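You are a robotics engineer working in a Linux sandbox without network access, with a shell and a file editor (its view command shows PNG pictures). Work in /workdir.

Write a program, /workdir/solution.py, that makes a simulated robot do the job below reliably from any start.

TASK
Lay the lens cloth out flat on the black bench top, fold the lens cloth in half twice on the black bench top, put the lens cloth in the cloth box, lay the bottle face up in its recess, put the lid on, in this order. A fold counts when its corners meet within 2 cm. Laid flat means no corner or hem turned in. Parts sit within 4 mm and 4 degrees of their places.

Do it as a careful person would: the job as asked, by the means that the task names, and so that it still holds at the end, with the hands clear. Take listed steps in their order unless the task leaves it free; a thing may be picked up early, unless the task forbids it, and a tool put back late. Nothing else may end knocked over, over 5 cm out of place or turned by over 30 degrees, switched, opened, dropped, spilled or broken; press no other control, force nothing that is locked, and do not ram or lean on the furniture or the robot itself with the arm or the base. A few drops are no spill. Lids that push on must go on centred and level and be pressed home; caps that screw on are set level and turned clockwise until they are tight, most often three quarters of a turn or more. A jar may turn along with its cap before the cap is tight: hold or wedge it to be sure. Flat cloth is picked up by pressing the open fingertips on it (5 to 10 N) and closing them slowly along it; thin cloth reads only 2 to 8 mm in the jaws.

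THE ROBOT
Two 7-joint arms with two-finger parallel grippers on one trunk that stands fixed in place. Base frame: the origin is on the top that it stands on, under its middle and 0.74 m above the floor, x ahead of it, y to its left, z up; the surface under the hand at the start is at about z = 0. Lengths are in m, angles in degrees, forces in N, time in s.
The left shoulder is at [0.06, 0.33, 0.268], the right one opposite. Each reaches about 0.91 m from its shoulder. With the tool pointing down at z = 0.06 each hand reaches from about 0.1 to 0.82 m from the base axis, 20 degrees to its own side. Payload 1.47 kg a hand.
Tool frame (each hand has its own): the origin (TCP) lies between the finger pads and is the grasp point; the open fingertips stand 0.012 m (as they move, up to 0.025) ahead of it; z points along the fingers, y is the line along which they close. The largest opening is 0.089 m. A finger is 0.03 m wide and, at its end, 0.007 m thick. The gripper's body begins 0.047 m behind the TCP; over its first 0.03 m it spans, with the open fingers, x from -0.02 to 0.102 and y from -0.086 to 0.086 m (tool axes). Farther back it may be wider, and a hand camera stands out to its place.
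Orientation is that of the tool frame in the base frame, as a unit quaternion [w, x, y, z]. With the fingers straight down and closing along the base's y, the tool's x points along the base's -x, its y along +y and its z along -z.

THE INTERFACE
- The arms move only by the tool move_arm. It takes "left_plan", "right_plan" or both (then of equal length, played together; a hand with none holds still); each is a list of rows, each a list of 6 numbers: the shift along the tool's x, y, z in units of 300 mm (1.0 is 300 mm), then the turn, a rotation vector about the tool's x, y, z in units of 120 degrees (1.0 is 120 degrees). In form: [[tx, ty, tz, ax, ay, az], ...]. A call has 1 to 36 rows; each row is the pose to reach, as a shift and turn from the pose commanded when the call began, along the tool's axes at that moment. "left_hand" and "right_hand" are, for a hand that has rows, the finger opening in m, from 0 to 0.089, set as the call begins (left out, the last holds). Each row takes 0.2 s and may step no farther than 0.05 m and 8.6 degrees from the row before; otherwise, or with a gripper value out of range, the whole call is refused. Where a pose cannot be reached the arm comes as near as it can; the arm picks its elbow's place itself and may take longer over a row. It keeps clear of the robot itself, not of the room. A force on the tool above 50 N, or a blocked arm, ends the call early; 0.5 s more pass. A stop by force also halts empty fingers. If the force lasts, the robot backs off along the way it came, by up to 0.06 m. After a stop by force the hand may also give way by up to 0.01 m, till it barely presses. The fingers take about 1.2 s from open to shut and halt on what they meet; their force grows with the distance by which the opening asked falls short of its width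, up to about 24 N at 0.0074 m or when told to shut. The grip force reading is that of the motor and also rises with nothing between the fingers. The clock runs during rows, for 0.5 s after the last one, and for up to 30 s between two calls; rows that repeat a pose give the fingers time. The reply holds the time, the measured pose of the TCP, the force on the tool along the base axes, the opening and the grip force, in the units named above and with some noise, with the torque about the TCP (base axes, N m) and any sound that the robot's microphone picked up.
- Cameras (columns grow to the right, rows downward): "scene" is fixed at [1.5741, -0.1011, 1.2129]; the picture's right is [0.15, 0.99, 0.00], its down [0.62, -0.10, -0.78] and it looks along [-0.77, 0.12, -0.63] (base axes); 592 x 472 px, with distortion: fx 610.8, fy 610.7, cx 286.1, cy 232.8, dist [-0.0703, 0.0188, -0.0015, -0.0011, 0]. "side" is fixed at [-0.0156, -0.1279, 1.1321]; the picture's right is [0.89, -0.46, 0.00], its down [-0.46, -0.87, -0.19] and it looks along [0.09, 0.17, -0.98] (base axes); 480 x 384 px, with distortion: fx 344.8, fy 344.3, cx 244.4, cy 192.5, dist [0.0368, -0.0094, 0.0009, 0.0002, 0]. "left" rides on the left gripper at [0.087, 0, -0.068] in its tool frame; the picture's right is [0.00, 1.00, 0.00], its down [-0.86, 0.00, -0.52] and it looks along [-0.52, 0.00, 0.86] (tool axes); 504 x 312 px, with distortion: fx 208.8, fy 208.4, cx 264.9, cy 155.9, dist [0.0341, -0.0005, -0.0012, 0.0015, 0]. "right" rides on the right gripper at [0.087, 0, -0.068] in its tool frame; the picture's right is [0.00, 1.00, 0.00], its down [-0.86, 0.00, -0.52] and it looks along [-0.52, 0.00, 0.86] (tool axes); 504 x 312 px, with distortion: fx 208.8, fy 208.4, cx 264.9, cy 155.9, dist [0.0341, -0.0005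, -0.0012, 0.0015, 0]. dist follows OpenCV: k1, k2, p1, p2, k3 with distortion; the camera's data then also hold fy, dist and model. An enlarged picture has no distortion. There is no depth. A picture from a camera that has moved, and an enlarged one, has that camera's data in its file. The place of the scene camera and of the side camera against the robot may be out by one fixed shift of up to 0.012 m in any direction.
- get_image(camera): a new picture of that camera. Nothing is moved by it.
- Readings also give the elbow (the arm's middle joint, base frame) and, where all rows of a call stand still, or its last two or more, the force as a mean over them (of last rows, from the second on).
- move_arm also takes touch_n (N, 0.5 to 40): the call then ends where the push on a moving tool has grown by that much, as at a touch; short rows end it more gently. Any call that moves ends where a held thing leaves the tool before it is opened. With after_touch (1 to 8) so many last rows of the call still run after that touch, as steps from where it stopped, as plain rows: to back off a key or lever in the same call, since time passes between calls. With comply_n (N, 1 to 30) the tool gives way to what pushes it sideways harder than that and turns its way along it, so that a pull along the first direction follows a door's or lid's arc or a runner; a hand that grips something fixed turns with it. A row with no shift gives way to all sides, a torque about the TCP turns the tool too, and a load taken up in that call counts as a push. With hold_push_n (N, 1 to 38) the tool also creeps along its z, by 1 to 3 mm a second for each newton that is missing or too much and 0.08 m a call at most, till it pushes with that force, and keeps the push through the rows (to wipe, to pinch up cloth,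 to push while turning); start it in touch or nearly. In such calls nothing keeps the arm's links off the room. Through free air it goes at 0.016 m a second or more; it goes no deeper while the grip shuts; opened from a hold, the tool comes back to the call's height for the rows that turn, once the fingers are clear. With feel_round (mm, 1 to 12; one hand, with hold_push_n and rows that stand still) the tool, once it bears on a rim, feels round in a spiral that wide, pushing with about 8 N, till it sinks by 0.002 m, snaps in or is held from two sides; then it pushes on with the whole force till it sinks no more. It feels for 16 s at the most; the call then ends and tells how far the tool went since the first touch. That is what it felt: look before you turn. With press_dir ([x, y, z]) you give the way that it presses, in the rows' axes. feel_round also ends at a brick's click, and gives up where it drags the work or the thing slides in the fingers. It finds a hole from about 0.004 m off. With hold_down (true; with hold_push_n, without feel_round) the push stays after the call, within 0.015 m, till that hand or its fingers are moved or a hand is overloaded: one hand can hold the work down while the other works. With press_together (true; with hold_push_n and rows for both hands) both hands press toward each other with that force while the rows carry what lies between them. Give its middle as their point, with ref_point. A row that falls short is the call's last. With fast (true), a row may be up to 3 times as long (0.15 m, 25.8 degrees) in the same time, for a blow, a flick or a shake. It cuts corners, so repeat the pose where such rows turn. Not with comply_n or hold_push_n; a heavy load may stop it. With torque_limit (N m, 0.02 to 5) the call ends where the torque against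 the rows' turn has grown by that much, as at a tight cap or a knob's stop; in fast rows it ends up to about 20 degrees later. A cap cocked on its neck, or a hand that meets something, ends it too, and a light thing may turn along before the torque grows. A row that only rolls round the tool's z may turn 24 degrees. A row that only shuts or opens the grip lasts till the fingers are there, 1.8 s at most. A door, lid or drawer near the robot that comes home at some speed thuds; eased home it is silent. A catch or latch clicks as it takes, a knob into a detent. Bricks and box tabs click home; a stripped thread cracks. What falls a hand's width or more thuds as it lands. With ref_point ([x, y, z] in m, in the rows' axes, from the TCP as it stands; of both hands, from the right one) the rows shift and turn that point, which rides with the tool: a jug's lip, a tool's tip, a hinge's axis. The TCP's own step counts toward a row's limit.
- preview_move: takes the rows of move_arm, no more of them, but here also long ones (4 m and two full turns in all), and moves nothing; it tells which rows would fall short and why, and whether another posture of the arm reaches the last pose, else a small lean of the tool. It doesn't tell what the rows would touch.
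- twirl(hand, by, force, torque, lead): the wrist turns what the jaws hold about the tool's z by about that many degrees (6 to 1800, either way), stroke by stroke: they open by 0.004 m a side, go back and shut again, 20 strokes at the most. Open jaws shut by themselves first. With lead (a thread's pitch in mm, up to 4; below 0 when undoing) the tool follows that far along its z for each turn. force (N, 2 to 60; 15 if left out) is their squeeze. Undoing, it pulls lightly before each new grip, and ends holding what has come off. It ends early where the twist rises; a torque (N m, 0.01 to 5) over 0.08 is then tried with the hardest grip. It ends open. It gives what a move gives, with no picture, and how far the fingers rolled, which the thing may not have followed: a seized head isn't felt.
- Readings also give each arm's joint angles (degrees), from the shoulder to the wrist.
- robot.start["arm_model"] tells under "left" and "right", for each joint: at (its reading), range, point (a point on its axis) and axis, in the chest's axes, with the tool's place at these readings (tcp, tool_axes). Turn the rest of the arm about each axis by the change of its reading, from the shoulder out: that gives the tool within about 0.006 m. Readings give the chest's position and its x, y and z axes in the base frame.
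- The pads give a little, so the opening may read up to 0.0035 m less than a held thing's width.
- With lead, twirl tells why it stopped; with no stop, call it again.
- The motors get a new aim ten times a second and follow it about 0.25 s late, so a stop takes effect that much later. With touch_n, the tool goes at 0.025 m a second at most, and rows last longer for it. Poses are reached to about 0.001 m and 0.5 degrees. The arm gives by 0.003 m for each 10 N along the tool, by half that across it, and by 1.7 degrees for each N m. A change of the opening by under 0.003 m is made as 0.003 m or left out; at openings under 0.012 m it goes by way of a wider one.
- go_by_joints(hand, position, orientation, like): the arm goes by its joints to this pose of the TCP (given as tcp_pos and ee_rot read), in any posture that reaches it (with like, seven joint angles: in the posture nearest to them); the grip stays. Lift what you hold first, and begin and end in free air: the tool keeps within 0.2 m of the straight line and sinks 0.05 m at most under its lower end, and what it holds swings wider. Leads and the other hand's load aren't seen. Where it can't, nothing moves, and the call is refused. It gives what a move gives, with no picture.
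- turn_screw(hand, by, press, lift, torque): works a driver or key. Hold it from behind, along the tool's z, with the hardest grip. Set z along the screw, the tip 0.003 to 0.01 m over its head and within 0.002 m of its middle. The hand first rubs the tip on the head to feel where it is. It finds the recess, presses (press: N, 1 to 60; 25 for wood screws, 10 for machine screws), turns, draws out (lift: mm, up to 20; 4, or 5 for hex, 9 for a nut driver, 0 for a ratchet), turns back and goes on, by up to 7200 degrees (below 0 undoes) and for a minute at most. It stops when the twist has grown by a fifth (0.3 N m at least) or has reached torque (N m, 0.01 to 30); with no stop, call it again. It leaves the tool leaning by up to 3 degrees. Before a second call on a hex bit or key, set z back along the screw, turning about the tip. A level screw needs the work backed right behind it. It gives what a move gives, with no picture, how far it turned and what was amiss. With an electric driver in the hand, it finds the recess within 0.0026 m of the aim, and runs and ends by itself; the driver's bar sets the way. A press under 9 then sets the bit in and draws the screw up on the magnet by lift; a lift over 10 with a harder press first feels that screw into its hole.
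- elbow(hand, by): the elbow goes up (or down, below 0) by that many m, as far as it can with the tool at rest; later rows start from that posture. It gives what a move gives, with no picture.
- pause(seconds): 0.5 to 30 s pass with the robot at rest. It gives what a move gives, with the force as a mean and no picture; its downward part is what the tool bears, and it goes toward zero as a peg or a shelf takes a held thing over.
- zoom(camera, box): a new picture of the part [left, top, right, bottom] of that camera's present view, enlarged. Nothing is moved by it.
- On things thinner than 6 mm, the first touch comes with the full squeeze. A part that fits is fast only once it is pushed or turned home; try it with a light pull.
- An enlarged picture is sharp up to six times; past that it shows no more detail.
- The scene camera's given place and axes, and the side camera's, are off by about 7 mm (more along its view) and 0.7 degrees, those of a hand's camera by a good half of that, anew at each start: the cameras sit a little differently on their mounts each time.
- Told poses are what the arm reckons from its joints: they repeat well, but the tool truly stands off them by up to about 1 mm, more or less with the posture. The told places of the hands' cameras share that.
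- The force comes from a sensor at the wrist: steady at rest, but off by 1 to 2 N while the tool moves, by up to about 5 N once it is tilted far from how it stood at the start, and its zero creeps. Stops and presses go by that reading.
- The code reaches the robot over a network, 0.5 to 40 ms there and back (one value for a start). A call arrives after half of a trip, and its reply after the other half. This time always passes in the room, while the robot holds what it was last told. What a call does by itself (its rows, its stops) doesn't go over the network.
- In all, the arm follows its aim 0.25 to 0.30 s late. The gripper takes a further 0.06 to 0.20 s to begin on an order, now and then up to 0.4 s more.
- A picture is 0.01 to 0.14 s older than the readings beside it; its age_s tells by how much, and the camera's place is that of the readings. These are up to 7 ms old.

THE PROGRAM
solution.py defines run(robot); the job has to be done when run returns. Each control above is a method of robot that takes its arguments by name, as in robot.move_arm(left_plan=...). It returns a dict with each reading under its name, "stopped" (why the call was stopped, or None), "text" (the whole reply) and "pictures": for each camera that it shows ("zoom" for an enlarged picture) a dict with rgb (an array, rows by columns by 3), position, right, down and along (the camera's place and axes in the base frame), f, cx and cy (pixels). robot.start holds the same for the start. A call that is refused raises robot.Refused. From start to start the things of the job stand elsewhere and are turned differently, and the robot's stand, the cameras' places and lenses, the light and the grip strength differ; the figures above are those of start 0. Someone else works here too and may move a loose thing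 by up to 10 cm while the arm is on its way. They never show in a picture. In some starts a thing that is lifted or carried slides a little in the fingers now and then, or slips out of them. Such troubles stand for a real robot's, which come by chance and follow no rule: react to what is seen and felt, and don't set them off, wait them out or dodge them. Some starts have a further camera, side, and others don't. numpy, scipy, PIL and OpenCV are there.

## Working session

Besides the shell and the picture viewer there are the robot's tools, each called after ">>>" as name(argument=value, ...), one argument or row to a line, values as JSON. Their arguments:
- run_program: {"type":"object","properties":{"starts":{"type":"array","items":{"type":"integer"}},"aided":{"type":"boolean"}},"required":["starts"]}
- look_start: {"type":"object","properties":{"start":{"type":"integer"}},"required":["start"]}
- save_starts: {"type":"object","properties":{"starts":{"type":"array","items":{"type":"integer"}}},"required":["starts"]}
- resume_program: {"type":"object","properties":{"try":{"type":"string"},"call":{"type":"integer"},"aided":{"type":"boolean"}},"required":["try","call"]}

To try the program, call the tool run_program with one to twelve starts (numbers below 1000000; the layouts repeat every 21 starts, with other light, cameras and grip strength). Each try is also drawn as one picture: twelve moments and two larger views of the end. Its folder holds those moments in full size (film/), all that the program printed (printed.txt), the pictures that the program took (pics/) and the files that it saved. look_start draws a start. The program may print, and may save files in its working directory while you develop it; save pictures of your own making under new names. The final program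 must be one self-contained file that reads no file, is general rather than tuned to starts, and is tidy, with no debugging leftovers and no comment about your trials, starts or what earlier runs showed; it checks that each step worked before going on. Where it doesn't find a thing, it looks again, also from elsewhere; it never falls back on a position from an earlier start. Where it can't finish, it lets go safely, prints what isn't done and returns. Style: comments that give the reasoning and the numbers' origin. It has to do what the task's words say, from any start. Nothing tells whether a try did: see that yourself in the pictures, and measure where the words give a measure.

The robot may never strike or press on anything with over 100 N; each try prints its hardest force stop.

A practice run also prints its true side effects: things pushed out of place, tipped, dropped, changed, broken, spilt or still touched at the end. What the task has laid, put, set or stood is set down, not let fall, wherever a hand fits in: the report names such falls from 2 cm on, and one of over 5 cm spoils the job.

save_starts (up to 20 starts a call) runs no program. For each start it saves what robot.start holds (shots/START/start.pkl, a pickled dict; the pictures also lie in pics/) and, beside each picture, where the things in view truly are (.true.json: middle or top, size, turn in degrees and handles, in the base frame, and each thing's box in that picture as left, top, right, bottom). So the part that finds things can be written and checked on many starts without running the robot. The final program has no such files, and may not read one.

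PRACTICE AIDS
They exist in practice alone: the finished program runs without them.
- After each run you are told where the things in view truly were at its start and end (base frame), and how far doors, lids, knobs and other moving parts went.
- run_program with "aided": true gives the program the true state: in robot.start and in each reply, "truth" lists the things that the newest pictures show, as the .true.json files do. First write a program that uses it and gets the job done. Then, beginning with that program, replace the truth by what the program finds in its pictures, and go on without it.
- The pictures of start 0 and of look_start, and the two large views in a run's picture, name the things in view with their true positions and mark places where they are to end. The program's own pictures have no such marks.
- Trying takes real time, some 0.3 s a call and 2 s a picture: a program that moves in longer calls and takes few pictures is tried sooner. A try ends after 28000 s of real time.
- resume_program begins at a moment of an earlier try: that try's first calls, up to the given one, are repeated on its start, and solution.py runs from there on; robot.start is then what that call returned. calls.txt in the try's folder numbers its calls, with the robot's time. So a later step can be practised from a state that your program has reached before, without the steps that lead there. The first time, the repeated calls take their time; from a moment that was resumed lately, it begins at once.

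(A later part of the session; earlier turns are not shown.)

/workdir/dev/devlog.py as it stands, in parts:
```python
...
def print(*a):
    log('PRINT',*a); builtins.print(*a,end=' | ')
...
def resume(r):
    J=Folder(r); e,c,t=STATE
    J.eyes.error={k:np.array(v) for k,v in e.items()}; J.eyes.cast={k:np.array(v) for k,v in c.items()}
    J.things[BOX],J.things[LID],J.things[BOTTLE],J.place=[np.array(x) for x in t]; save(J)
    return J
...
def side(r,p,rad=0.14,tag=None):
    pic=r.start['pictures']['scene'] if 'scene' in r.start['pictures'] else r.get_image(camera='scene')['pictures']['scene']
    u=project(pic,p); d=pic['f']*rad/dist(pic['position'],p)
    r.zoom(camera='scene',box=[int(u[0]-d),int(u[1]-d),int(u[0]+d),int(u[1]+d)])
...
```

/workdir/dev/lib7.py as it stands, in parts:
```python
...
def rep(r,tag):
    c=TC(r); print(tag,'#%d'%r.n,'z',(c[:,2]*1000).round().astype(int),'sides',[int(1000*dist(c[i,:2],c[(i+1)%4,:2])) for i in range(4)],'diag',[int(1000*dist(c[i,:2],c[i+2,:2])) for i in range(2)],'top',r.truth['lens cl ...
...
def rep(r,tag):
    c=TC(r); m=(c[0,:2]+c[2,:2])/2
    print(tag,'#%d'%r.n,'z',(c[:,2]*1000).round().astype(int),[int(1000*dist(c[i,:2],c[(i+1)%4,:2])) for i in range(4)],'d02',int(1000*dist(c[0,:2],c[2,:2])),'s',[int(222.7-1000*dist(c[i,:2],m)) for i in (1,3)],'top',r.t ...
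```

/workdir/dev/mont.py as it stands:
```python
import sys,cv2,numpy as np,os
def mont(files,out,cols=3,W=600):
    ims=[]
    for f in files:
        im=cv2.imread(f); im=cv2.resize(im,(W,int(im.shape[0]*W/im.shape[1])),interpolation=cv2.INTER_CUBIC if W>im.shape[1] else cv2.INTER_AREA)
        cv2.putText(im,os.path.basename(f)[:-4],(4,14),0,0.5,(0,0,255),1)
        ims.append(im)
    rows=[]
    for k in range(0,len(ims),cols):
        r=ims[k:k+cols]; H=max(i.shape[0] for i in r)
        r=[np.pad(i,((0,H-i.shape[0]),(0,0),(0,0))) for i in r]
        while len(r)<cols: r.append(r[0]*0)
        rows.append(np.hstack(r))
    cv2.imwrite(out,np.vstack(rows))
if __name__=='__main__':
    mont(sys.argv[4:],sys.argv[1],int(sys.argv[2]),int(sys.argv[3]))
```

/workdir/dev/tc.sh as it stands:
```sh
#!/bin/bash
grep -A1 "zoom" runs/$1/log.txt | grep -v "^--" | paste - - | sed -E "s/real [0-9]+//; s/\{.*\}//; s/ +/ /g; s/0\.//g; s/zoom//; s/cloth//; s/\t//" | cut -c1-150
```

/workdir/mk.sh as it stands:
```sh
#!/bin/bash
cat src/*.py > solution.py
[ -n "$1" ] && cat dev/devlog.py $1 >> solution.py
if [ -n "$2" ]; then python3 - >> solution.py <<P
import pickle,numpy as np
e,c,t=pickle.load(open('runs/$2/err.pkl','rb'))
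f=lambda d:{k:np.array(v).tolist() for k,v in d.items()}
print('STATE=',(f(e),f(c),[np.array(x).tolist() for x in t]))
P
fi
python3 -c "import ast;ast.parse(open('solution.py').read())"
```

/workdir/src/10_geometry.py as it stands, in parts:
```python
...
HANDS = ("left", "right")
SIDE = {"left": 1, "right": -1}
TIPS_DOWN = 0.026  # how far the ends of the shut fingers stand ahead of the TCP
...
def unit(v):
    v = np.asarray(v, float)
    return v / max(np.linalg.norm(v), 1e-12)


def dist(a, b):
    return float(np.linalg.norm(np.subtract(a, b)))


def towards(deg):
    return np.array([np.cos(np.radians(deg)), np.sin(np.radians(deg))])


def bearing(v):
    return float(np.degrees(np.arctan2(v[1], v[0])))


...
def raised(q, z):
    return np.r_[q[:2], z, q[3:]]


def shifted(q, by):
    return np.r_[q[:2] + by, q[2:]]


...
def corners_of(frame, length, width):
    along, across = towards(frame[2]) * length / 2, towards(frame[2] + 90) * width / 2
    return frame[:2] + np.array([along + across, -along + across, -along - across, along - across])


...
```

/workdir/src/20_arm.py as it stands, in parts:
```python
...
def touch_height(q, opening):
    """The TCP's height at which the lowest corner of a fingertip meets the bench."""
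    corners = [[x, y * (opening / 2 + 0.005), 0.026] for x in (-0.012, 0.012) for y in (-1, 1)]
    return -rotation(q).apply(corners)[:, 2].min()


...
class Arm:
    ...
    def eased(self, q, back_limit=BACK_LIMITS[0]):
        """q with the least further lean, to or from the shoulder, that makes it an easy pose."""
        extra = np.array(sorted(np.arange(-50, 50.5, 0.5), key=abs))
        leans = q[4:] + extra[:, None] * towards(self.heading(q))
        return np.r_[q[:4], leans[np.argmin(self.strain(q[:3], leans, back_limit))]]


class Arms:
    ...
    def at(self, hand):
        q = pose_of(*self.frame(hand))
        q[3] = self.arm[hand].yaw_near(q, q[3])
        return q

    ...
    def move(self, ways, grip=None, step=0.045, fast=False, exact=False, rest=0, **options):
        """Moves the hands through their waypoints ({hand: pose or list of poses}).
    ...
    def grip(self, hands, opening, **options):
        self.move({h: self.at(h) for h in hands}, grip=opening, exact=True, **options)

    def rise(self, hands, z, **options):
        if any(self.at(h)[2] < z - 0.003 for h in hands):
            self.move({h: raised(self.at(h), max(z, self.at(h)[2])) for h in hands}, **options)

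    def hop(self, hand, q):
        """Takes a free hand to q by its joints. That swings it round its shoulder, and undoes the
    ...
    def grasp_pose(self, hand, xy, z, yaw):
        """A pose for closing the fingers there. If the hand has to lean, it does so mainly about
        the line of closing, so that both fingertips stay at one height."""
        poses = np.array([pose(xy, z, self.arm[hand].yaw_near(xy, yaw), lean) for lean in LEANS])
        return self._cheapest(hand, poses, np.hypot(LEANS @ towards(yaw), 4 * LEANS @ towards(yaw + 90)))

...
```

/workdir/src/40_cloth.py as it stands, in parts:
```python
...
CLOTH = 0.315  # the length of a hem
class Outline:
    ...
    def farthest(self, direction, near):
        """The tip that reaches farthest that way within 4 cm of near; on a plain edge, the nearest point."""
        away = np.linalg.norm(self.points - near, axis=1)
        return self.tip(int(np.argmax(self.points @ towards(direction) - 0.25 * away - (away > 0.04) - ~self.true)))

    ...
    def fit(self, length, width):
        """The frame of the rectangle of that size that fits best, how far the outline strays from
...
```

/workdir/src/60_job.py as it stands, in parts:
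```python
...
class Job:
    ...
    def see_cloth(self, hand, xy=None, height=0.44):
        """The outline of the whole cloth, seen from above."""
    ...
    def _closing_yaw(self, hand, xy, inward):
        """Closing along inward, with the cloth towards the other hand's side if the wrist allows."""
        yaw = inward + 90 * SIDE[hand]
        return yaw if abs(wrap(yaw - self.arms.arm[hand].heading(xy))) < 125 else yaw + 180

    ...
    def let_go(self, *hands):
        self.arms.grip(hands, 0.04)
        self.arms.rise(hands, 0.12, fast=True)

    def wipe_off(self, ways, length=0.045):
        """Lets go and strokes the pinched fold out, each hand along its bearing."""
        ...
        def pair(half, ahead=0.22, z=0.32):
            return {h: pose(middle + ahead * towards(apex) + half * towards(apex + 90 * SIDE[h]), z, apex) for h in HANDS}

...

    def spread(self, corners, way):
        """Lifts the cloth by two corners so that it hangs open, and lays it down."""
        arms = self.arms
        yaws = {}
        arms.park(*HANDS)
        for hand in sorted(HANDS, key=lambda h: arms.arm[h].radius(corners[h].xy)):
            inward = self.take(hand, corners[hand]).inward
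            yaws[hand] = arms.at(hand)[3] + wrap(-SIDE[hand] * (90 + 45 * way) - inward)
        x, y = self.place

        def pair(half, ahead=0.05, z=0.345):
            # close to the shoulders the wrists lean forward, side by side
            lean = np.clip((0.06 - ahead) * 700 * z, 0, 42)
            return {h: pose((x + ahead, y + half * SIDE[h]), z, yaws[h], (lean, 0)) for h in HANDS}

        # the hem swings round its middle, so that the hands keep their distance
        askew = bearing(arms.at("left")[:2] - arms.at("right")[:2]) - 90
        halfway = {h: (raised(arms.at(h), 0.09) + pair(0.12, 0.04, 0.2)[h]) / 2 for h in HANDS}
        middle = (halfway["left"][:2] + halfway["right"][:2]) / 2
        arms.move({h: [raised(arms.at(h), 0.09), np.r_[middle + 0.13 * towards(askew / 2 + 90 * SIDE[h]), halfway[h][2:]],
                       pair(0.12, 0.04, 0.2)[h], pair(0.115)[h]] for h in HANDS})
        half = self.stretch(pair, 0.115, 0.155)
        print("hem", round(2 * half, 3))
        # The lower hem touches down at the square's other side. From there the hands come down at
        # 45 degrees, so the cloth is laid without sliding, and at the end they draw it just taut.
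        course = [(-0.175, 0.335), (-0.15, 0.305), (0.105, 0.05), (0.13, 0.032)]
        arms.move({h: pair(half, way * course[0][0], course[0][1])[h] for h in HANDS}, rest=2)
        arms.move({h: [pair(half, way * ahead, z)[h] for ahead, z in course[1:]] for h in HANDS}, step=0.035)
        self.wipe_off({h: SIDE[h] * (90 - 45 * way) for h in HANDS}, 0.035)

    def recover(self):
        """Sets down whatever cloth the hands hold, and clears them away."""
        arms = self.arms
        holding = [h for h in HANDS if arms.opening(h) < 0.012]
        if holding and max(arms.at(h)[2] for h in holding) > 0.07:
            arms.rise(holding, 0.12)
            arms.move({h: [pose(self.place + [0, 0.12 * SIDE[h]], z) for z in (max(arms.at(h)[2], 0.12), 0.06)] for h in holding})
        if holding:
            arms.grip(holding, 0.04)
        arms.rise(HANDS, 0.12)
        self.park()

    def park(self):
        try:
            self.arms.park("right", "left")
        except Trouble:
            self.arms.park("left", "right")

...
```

```bash
cd /workdir && for d in runs/029_* ; do echo $d; cat $d/printed.txt | cut -c1-900; echo; done; cat dev/lib8.py dev/lib9.py | head -80; ls runs/029_start13/*.png | tail -12 | tr '\n' ' '
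```

```text
runs/029_start0
EXC Slip('the lid is not in the fingers')

runs/029_start13
[#34 open 0.17] share 0.16 stray 0.057 [ 10.  85. 291. 255.] | unfurl#34 trail left 0.314 | trail right 0.409 | diagonal 0.33 | [#97 open 0.48] share 0.48 stray 0.122 [ 14.   0. 170. 166.] | spread#97 hem 0.23 | [#131 open 0.8] share 0.80 stray 0.053 [30.  6. 73.  7.] | spread#131 hem 0.26 | [#168 open 0.87] share 0.88 stray 0.036 [17.  8. 52. 11.] | spread#168 hem 0.27 | [#206 open 0.97] share 0.98 stray 0.026 [37.  4. 22.  3.] | unfurl#206 trail left 0.371 | trail right 0.389 | diagonal 0.32 | EXC Trouble('the cloth would not lie flat')

runs/029_start16
EXC Slip('the lid is not in the fingers')

runs/029_start18
[#31 open 0.21] share 0.20 stray 0.084 [109.  18. 173. 307.] | unfurl#31 trail right 0.363 | trail left 0.333 | trail right 0.328 | trail left 0.349 | diagonal 0.28 | [#138 open 0.37] share 0.37 stray 0.137 [150. 178.  62.  63.] | unfurl#138 trail right 0.314 | trail left 0.317 | trail right 0.312 | trail left 0.365 | diagonal 0.3 | [#238 open 0.56] share 0.57 stray 0.111 [  1.  15. 153. 144.] | spread#238 hem 0.26 | [#275 open 0.79] share 0.78 stray 0.066 [39. 20. 39. 73.] | spread#275 hem 0.25 | [#311 open 0.98] share 1.00 stray 0.011 [ 4.  3. 15.  7.] | unfurl#311 trail right 0.379 | trail left 0.38 | diagonal 0.32 | EXC Trouble('the cloth would not lie flat')

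runs/029_start3
EXC Slip('the lid is not in the fingers')

runs/029_start6
EXC Slip('the lid is not in the fingers')

def take_across(J,hand,tip,final,bite=0.03,opening=0.04):
    A=J.arms; arm=A.arm[hand]
    turn=min((0,180),key=lambda t:max(abs(wrap(tip.inward+t-arm.heading(tip.xy))),abs(wrap(final+t-arm.heading(J.place)))))
    tip=Outline(J.eyes.look(hand,tip.xy,0.21,0.09,tip.inward+turn)).farthest(tip.inward+180,tip.xy)
    ok=J.pinch({hand:(tip.xy+bite*towards(tip.inward),tip.inward+turn)},opening)
    print('took',hand,ok,A.opening(hand),A.now[hand+'_grip_force'])
    return final+turn
def spread2(J,corners,way,**k):
    arms=J.arms; yaws={}; J.park()
    for hand in sorted(HANDS, key=lambda h: arms.arm[h].radius(corners[h].xy)):
        yaws[hand]=arms.arm[hand].yaw_near(J.place,take_across(J,hand,corners[hand],-SIDE[hand]*(90+45*way),**k))
    x,y=J.place
    def pair(half, ahead=0.05, z=0.345):
        lean = np.clip((0.06 - ahead) * 700 * z, 0, 42)
        return {h: pose((x + ahead, y + half * SIDE[h]), z, yaws[h], (lean, 0)) for h in HANDS}
    askew = bearing(arms.at("left")[:2] - arms.at("right")[:2]) - 90
    halfway = {h: (raised(arms.at(h), 0.09) + pair(0.11, 0.04, 0.2)[h]) / 2 for h in HANDS}
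    middle = (halfway["left"][:2] + halfway["right"][:2]) / 2
    arms.move({h: [raised(arms.at(h), 0.09), np.r_[middle + 0.12 * towards(askew / 2 + 90 * SIDE[h]), halfway[h][2:]], pair(0.11, 0.04, 0.2)[h], pair(0.11)[h]] for h in HANDS})
    half = J.stretch(pair, 0.11, 0.155); print("hem", round(2 * half, 3))
    course = [(-0.175, 0.33), (-0.15, 0.30), (0.10, 0.05), (0.125, 0.032)]
    arms.move({h: pair(half, way * course[0][0], course[0][1])[h] for h in HANDS}, rest=2)
    arms.move({h: [pair(half, way * ahead, z)[h] for ahead, z in course[1:]] for h in HANDS}, step=0.035)
    print('laid #%d'%arms.robot.n)
def double(J,middle,line,half,hang,way,goal,opening,yaws,drag=0.03,splay=0):
    A=J.arms
    spots={h:(middle+half*SIDE[h]*towards(line),yaws[h]) for h in HANDS}
    P={h:pose(spots[h][0],TIPS_DOWN,A.arm[h].yaw_near(*spots[h]),splay*SIDE[h]*towards(line)) if splay else A.grasp_pose(h,spots[h][0],TIPS_DOWN,spots[h][1]) for h in HANDS}
    for h in ('right','left'):
        A.hop(h,raised(P[h],0.12))
    g=A.grasp_pose; A.grasp_pose=lambda h,*a:P[h]
    ok=J.pinch(spots,opening); A.grasp_pose=g
    print('pinch',ok,[A.opening(h) for h in HANDS],'#%d'%A.robot.n)
    q0={h:A.at(h) for h in HANDS}
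    def pair(xy,z): return {h:np.r_[q0[h][:2]-middle+xy,z,q0[h][3:]] for h in HANDS}
    A.move(pair(middle,hang+0.04),step=0.02,rest=2)
    side(A.robot,np.r_[middle,0.1])
    u=towards(way); hem=goal-hang/2*u
    A.move(pair(hem-(0.02+drag)*u,hang+0.03),step=0.02,rest=3)
    course=[(0.015-drag,hang-0.01),(hang-0.045-drag,0.05),(hang-0.015,0.034)]
    A.move({h:[pair(hem+a*u,z)[h] for a,z in course] for h in HANDS},step=0.025)
    print('laid #%d'%A.robot.n)
    A.grip(HANDS,0.03); A.rise(HANDS,0.14)
    J.park()
    o=J.see_cloth('right',goal,0.36); c=TC(A.robot); print('#%d'%A.robot.n,(c*1000).round().astype(int).tolist(),A.robot.truth['lens cloth']['top_z'])
    return o
def side(r,p,rad=0.14,tag=None):
    pic=r.start['pictures']['scene'] if 'scene' in r.start['pictures'] else r.get_image(camera='scene')['pictures']['scene']
    u=project(pic,p); d=pic['f']*rad/dist(pic['position'],p)
    r.zoom(camera='scene',box=[int(u[0]-d),int(u[1]-d),int(u[0]+d),int(u[1]+d)])
def box_in(J,f,out,bite=0.02,opening=0.05):
    A=J.arms; h='left'; r=A.robot; J.park()
    p=f[:2]+(CLOTH/4-bite)*towards(out); yaw=out+90
    A.hop(h,raised(A.grasp_pose(h,p,TIPS_DOWN,yaw),0.12))
    print('pinch',J.pinch({h:(p,yaw)},opening),A.opening(h),'#%d'%r.n)
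    q=A.at(h); A.move({h:[shifted(raised(q,0.17),-0.1*towards(out)),shifted(raised(q,0.25),-0.1*towards(out))]},step=0.02,rest=2); side(r,A.at(h)[:3]-[0,0,0.08])
    B=J.things[BOX]; m=B[:2]+COMPARTMENT*towards(B[2]); way=B[2]-90; u=towards(way); hang=CLOTH/2
    P=lambda a,z:pose(m+a*u,z+BOX_FLOOR,B[2])
    A.move({h:P(-0.07,0.25)},step=0.02,rest=3); del J.things[BOX]
    A.move({h:[P(-0.088,hang+0.03)]},step=0.015,rest=2)
    A.move({h:[P(-0.065,hang-0.005),P(0.025,0.058),P(0.06,0.04)]},step=0.02)
    print('laid #%d'%r.n)
    A.grip([h],0.03); A.rise([h],0.14); J.things[BOX]=B
    J.eyes.look(h,m,0.3,0.13,0); print((TC(r)*1000).round().astype(int).tolist(),r.truth['lens cloth']['top_z'],m)
def box_in2(J,f,out,bite=0.045,opening=0.07):
    A=J.arms; h='left'; r=A.robot; J.park()
    p=f[:2]+(CLOTH/4-bite)*towards(out); yaw=out+90
    A.hop(h,raised(A.grasp_pose(h,p,TIPS_DOWN,yaw),0.12))
    print('pinch',J.pinch({h:(p,yaw)},opening),A.opening(h),'#%d'%r.n)
    wing=CLOTH/2-bite-opening/2
    q=A.at(h); A.move({h:[raised(q,wing+0.1)]},step=0.015,rest=2); side(r,A.at(h)[:3]-[0,0,0.06],0.11)
    B=J.things[BOX]; m=B[:2]+COMPARTMENT*towards(B[2]); way=B[2]-90; u=towards(way)
    P=lambda a,z:pose(m+a*u,z+BOX_FLOOR,B[2])
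    A.move({h:P(-0.05,wing+0.1)},step=0.02,rest=2); del J.things[BOX]
    A.move({h:[P(-0.085,wing+0.045)]},step=0.015,rest=1)
    end=-CLOTH/4+wing
    A.move({h:[P(-0.068,wing+0.018),P(end-0.012,0.048),P(end,0.04)]},step=0.012)
    print('laid #%d'%r.n)
    A.move({h:P(end,0.02)},exact=True,touch_n=3)
    q=A.at(h); A.move({h:shifted(q,opening/2*u)},exact=True,step=0.0075,grip=opening,hold_push_n=4)
runs/029_start13/s131_right.png runs/029_start13/s134_right.png runs/029_start13/s144_left.png runs/029_start13/s168_right.png runs/029_start13/s172_left.png runs/029_start13/s181_right.png runs/029_start13/s206_right.png runs/029_start13/s210_left.png runs/029_start13/s224_right.png runs/029_start13/s226_right.png runs/029_start13/s244_left.png runs/029_start13/s246_left.png 
```

```bash
cd /workdir && cat dev/exp6.py | head -40; grep -l splay dev/*.py runs/03*/solution.py; python3 dev/mont.py tmp/m.png 3 480 runs/029_start13/s097_right.png runs/029_start13/s131_right.png runs/029_start13/s168_right.png runs/029_start13/s206_right.png runs/029_start18/s275_right.png runs/029_start18/s311_right.png
```

```text
def peek(J,h,i,tag):
    r=J.arms.robot; c=TC(r); inw=bearing(c[:,:2].mean(0)-c[i,:2]); p=c[i,:2]+0.015*towards(inw)
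    J.eyes.look(h,p,0.15,0.05,J._closing_yaw(h,p,inw)); c=TC(r)
    print(tag,'#%d'%r.n,c[i],'sides',[round(dist(c[i],c[(i+k)%4]),3) for k in (1,2,3)],'top',r.truth['lens cloth']['top_z'])
    return c[i,:2],inw
def press(J,h,p,inw,w,f):
    A=J.arms; q=A.grasp_pose(h,p,TIPS_DOWN,J._closing_yaw(h,p,inw))
    A.move({h:[raised(q,0.06),raised(q,0.042)]},grip=w,rest=4); A.move({h:raised(q,0.018)},exact=True,touch_n=3)
    A.grip([h],w,rest=3,hold_push_n=f)

def graze(J,h,p,yaw,lean=28):
    A=J.arms; q=pose(p+0.03*towards(yaw),0.05,A.arm[h].yaw_near(p,yaw),lean*towards(yaw))
    A.move({h:[raised(A.at(h),0.12),raised(q,0.12),q]},exact=True); J.eyes.snap(h,np.r_[p,0.005],0.035); A.rise([h],0.12)
def main(r):
    J=resume(r); A=J.arms; E=J.eyes
    o=J.see_cloth('right')
    p,inw=peek(J,'right',1,'before')
    press(J,'left',p+0.30*towards(inw),inw+180,0.03,10); A.grip(['left'],0.03,rest=2,hold_push_n=10,hold_down=True)
    for f in (3,8):
        press(J,'right',p+0.03*towards(inw),inw,0.0,f)
        A.move({'right':shifted(A.at('right'),-0.06*towards(inw))},step=0.01,exact=True,hold_push_n=f); A.rise(['right'],0.08)
        p,inw=peek(J,'right',1,'stroked %d'%f)
dev/f2.py
dev/lib9.py
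runs/034_start18/solution.py
runs/037_start2/solution.py
runs/038_start2/solution.py
runs/039_start2/solution.py
```

View /workdir/tmp/m.png

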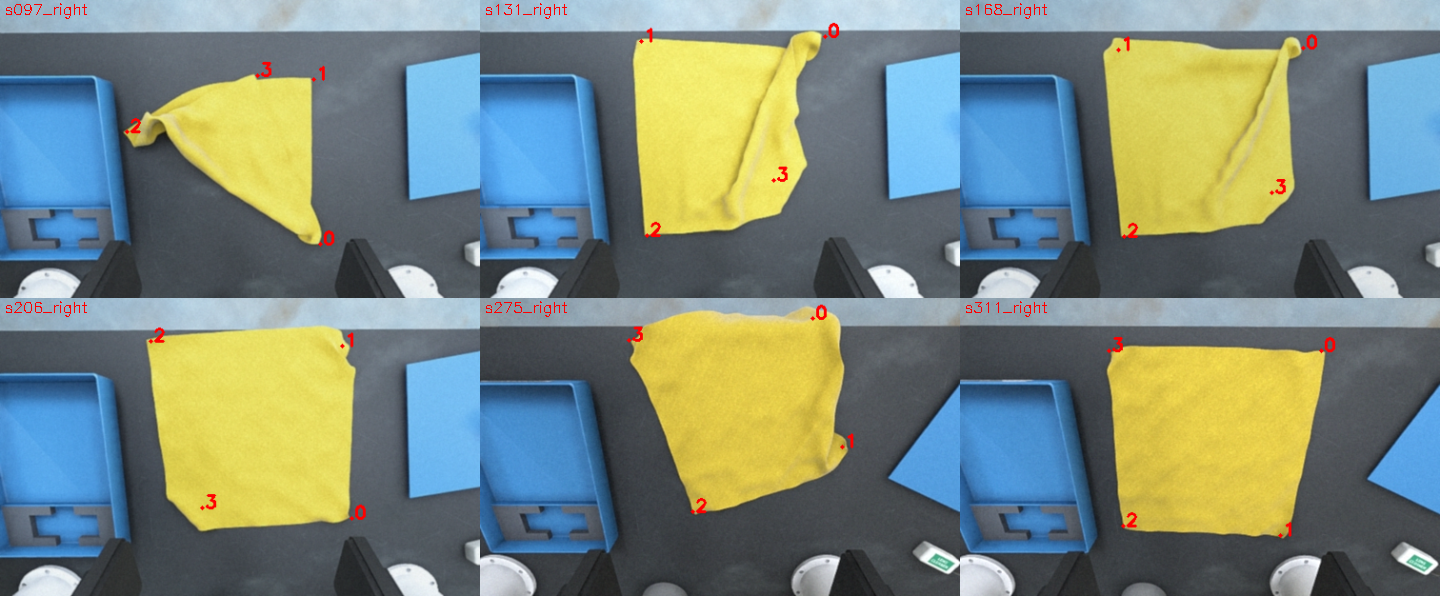

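```bash
cd /workdir && sed -n '/^def splay/,/^def [a-z_]*(/p' runs/034_start18/solution.py runs/037_start2/solution.py | head -50; sed -n '/^def main/,$p' runs/037_start2/solution.py; cat runs/034_start18/printed.txt runs/037_start2/printed.txt
```

```text
def main(r):
    J=resume(r); A=J.arms; E=J.eyes
    J.park(); o=J.see_cloth('right'); rep(r,'state'); J.park()
    f,stray,gaps=o.fit(CLOTH,CLOTH); K=corners_of(f,CLOTH,CLOTH)
    for i,h in ((3,'left'),(1,'right')):
        J.park()
        c=TC(r); k=K[np.argmin(np.linalg.norm(K-c[i,:2],axis=1))]; u=unit(k-f[:2])
        for d,op in ((0.04,0.07),(0.025,0.05)):
            p=k-d*u; q=A.grasp_pose(h,p,TIPS_DOWN,J._closing_yaw(h,p,bearing(-u)))
            if d==0.04: A.hop(h,raised(q,0.12))
            press(J,h,q,5); A.grip([h],op,hold_push_n=5)
            A.rise([h],0.12); E.snap(h,np.r_[k,0],0.07); rep(r,'c%d %g'%(i,d))
    J.park(); o=J.see_cloth('right'); f,stray,gaps=o.fit(CLOTH,CLOTH); print(f,stray,gaps)
    line=wrap(f[2],90); A.park('right')
    goal=np.array([0.3425,0.0])
    o=double(J,f[:2],line,CLOTH/2-0.02,CLOTH/2,line-90,goal,0.04,dict(left=line,right=line))
    f,stray,gaps=o.fit(CLOTH,CLOTH/2); print(f,stray,gaps)
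    line=wrap(f[2],180)+90; A.park('right')
    o=double(J,f[:2],line,0.055,CLOTH/2,line-90,np.array([0.40,0.0]),0.06,dict(left=line,right=line-180),splay=12)
    f,stray,gaps=o.fit(CLOTH/2,CLOTH/2); print(f,stray,gaps)
STATE= ({'left': [-0.0015699402053411346, 0.0038378393220257967, -0.005885308737504873, 0.0025568102426454073, -0.0005649306010888245, 0.00041241028948054787], 'right': [-0.002352727995856865, -0.00045483651545084186, 0.0011092037779406136, -0.004052285489781107, 0.0010312659725840287, 0.0003282118041516171]}, {'left': [0.9881125827814569, 1.0033112582781456, 1.0078311258278145], 'right': [0.9969395017793593, 0.99288256227758, 1.0095373665480427]}, [[0.3050374654993203, 0.3799167069518735, -0.15849021712704442], [0.3333337557780487, -0.4076602862749043, 176.68351438690476], [0.02303466663752915, -0.20673019206429788, -93.16107905413037], [0.348, 0.04]])
state #5 z [ 1 20  1  9] sides [308, 295, 297, 303] diag [437, 412] top 0.02 0.98 | press tip #14 z [ 1 20  1  9] sides [308, 295, 298, 305] diag [437, 414] top 0.02 0.98 | press 22 #21 z [ 1 20  1  9] sides [308, 295, 298, 305] diag [437, 414] top 0.02 0.98 | splay #28 z [ 1 20  1  6] sides [308, 295, 303, 310] diag [437, 421] top 0.02 0.98 | press tip #37 z [ 1 14  1  6] sides [305, 292, 303, 310] diag [437, 418] top 0.014 0.98 | press 22 #44 z [ 1 20  1  6] sides [308, 295, 303, 308] diag [437, 422] top 0.02 0.98 | state #5 z [1 5 5 1] [305, 304, 304, 311] d02 445 s [14, 10] top 0.012 1.0 | c3 0.04 #13 z [1 5 5 1] [306, 304, 312, 317] d02 446 s [14, 1] top 0.011 0.98 | c3 0.025 #19 z [1 5 5 1] [307, 304, 309, 314] d02 446 s [13, 5] top 0.011 0.98 | c1 0.04 #27 z [1 8 5 1] [311, 312, 310, 316] d02 445 s [4, 2] top 0.011 0.98 | c1 0.025 #33 z [1 8 5 1] [313, 313, 310, 316] d02 446 s [3, 3] top 0.01 1.0 |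 [ 0.339  0.037 89.94 ] 0.0027719523518122124 [0.    0.001 0.002 0.003] | pinch True [0.0028, 0.0028] #49 | laid #52 | #60 [[180, 80, 5], [188, 76, 5], [501, 71, 1], [497, 77, 1]] 0.014 | [  0.341   0.002 179.339] 0.006099226080400505 [0.003 0.001 0.002 0.001] | pinch False [0.0121, 0.004] #70 | laid #73 | #80 [[321, 57, 4], [319, 42, 6], [324, 49, 1], [359, 71, 10]] 0.035 | [ 0.41  -0.01   5.395] 0.013220557827540363 [0.001 0.001 0.004 0.   ] | 
```

```bash
cd /workdir && python3 - <<'E'
p='src/60_job.py'; s=open(p).read()
s=s.replace('''    def spread(self, corners, way):
        """Lifts the cloth by two corners so that it hangs open, and lays it down."""''','''    def spread(self, corners, way, brush=0.0):
        """Lifts the cloth by two corners so that it hangs open, and lays it down."""''')
old=s[s.index('        course = [(-0.175, 0.335)'):s.index('    def recover(self):')]
new='''        course = [(-0.175, 0.335), (-0.15, 0.305), (-0.14 + brush, 0.29), (0.105 + brush, 0.05), (0.13 + brush, 0.032)]
        arms.move({h: pair(half, way * course[0][0], course[0][1])[h] for h in HANDS}, rest=2)
        side(arms.robot, np.array([0.2, y, 0.12]), 0.22)
        arms.move({h: [pair(half, way * ahead, z)[h] for ahead, z in course[1:3]] for h in HANDS}, step=0.025)
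        side(arms.robot, np.array([0.25, y, 0.12]), 0.22)
        arms.move({h: [pair(half, way * ahead, z)[h] for ahead, z in course[3:]] for h in HANDS}, step=0.035)
        if brush:
            self.let_go(*HANDS)
            self.park()
            self.see_cloth("right")
            self.slide("right", self.place + [brush - 0.11, 0], [-brush, 0])
        else:
            self.wipe_off({h: SIDE[h] * (90 - 45 * way) for h in HANDS}, 0.035)

    def press(self, hand, q, opening, force):
        """Sets the fingertips on the cloth at q and presses."""
        arms, z = self.arms, touch_height(q, opening)
        if dist(arms.at(hand)[:2], q[:2]) > 0.05:
            arms.hop(hand, arms.arm[hand].eased(raised(q, 0.12)))
        arms.move({hand: [raised(q, 0.06), raised(q, z + 0.02)]}, grip=opening, rest=4)
        arms.move({hand: raised(q, z - 0.006)}, exact=True, touch_n=2)
        arms.grip([hand], opening, rest=1, hold_push_n=force)

    def slide(self, hand, xy, by):
        """Draws the cloth over the bench, under fingertips that press on it at xy."""
        arms = self.arms
        end = arms.grasp_pose(hand, xy + by, TIPS_DOWN, bearing(by) + 180)
        self.press(hand, shifted(end, np.negative(by)), 0.07, 4)
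        arms.move({hand: shifted(arms.at(hand), by)}, step=0.008, exact=True, hold_push_n=4)
        arms.rise([hand], 0.12)

    def splay(self, hand, corner, inward):
        """Smooths out the crease that a pinch has left in a corner: the shut fingers press on it and open."""
        for depth, opening in ((0.04, 0.07), (0.025, 0.05)):
            xy = corner + depth * towards(inward)
            self.press(hand, self.arms.grasp_pose(hand, xy, TIPS_DOWN, self._closing_yaw(hand, xy, inward)), 0.0, 5)
            self.arms.grip([hand], opening, hold_push_n=5)
            self.arms.rise([hand], 0.06)
        self.arms.rise([hand], 0.12)

'''
s=s.replace(old,new)
open(p,'w').write(s)
E
cat dev/lib7.py > dev/g1.py; cat >> dev/g1.py <<'E'
def main(r):
    J=resume(r); A=J.arms; E=J.eyes
    J.park(); o=J.see_cloth('right'); rep(r,'state'); f,stray,gaps=o.fit(CLOTH,CLOTH)
    K=corners_of(f,CLOTH,CLOTH); K=K[np.argsort(-K[:,0])[:2]]; K=K[np.argsort(-K[:,1])]
    c={h:o.farthest(bearing(k-f[:2]),k-0.01*unit(k-f[:2])) for h,k in zip(HANDS,K)}
    print(c)
    J.spread(c,1,0.10)
    J.park(); o=J.see_cloth('right'); rep(r,'after'); print(o.fit(CLOTH,CLOTH))
E
./mk.sh dev/g1.py 029_start13
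```

```text
(no output)
```

>>> resume_program(
  try="029_start13",
  call=206,
  aided=true,
)

```text
start 13: the program ran to its end; ended at 422 s after 53 calls; force stops 0; side effects: none; picture: runs/051_start13/film.png
truly, at the start (base frame, m): lens cloth middle [0.237, -0.118, 0.02], its own corners [[0.248, -0.2, 0.001], [0.221, -0.121, 0.001], [0.251, 0.019, 0.001], [0.206, -0.124, 0.045]], 17% lying open; black bench top top [0.165, -0.07, 0.0], turned 90.0 degrees; cloth box top [0.343, 0.28, 0.004], turned 90.0 degrees; cleaner bottle middle [0.163, -0.485, 0.014], turned -74.0 degrees; box lid middle [0.381, -0.435, 0.019], turned 10.0 degrees; red tape gun middle [0.301, -0.943, 0.029], turned -175.0 degrees; cloth box middle [0.305, 0.28, 0.025], turned 90.0 degrees
truly, at the end (base frame, m): lens cloth middle [0.352, -0.044, 0.002], its own corners [[0.215, -0.206, 0.014], [0.502, -0.178, 0.001], [0.499, 0.119, 0.004], [0.235, 0.051, 0.002]], 98% lying open; black bench top top [0.165, -0.07, 0.0], turned 90.0 degrees; cloth box top [0.343, 0.28, 0.004], turned 90.0 degrees; cleaner bottle middle [0.163, -0.485, 0.014], turned -74.0 degrees; box lid middle [0.381, -0.435, 0.019], turned 10.0 degrees; cloth box middle [0.305, 0.28, 0.025], turned 90.0 degrees; yellow test lead middle [0.373, 0.686, 0.003]; yellow lead plug middle [0.253, 0.664, 0.006], turned 90.0 degrees; yellow lead plug middle [0.253, 0.708, 0.006], turned 90.0 degrees; white test lead middle [0.373, 0.796, 0.003]; white lead plug middle [0.253, 0.774, 0.006], turned 90.0 degrees
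state #5 z [15  1 11  3] [276, 290, 271, 257] d02 427 s [36, 66] top 0.015 0.97 | {'left': Tip(xy=array([0.501, 0.12 ]), inward=np.float64(-127.58755121873072), angle=np.float64(102.73586175530497)), 'right': Tip(xy=array([ 0.513, -0.175]), inward=np.float64(143.6030065231812), angle=np.float64(142.4317012019756))} | hem 0.25 | after #53 z [14  1  4  2] [288, 297, 272, 257] d02 431 s [24, 68] top 0.015 0.98 | (array([ 0.353, -0.041,  3.749]), np.float64(0.027349258719064573), array([0.003, 0.039, 0.005, 0.016])) |
```

```bash
cd /workdir; ls runs/051_start13/*.png | tr '\n' ' '; dev/tc.sh 051_start13; python3 dev/mont.py tmp/m.png 4 400 $(ls runs/051_start13/s*_scene.png) $(ls runs/051_start13/s*_right.png | tail -2)
```

```text
runs/051_start13/film.png runs/051_start13/s005_right.png runs/051_start13/s008_right.png runs/051_start13/s018_left.png runs/051_start13/s033_scene.png runs/051_start13/s036_scene.png runs/051_start13/s044_right.png runs/051_start13/s053_right.png [#5 349s ]    [[22, -21, 015], [494, -175, 001], [497, 115, 011], [234, 047, 003]] 97 top 015
[#8 354s ]    [[22, -21, 015], [494, -175, 001], [497, 115, 011], [234, 047, 003]] 97 top 015
[#18 367s ]    [[236, -223, 015], [49, -18, 021], [511, 106, 011], [237, 042, 002]] 96 top 036
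[#33 388s ]    [[119, -24, 101], [143, -161, 324], [157, 107, 33], [167, 043, 047]] 17 top 338
[#36 390s ]    [[276, -235, 039], [283, -16, 269], [294, 106, 281], [246, 031, 001]] 24 top 284
[#44 405s ]    [[311, -205, 015], [509, -178, -075], [537, 116, -072], [309, 059, 001]] 73 top 017
[#53 422s ]    [[215, -206, 014], [502, -178, 001], [499, 119, 004], [235, 051, 002]] 98 top 015
```

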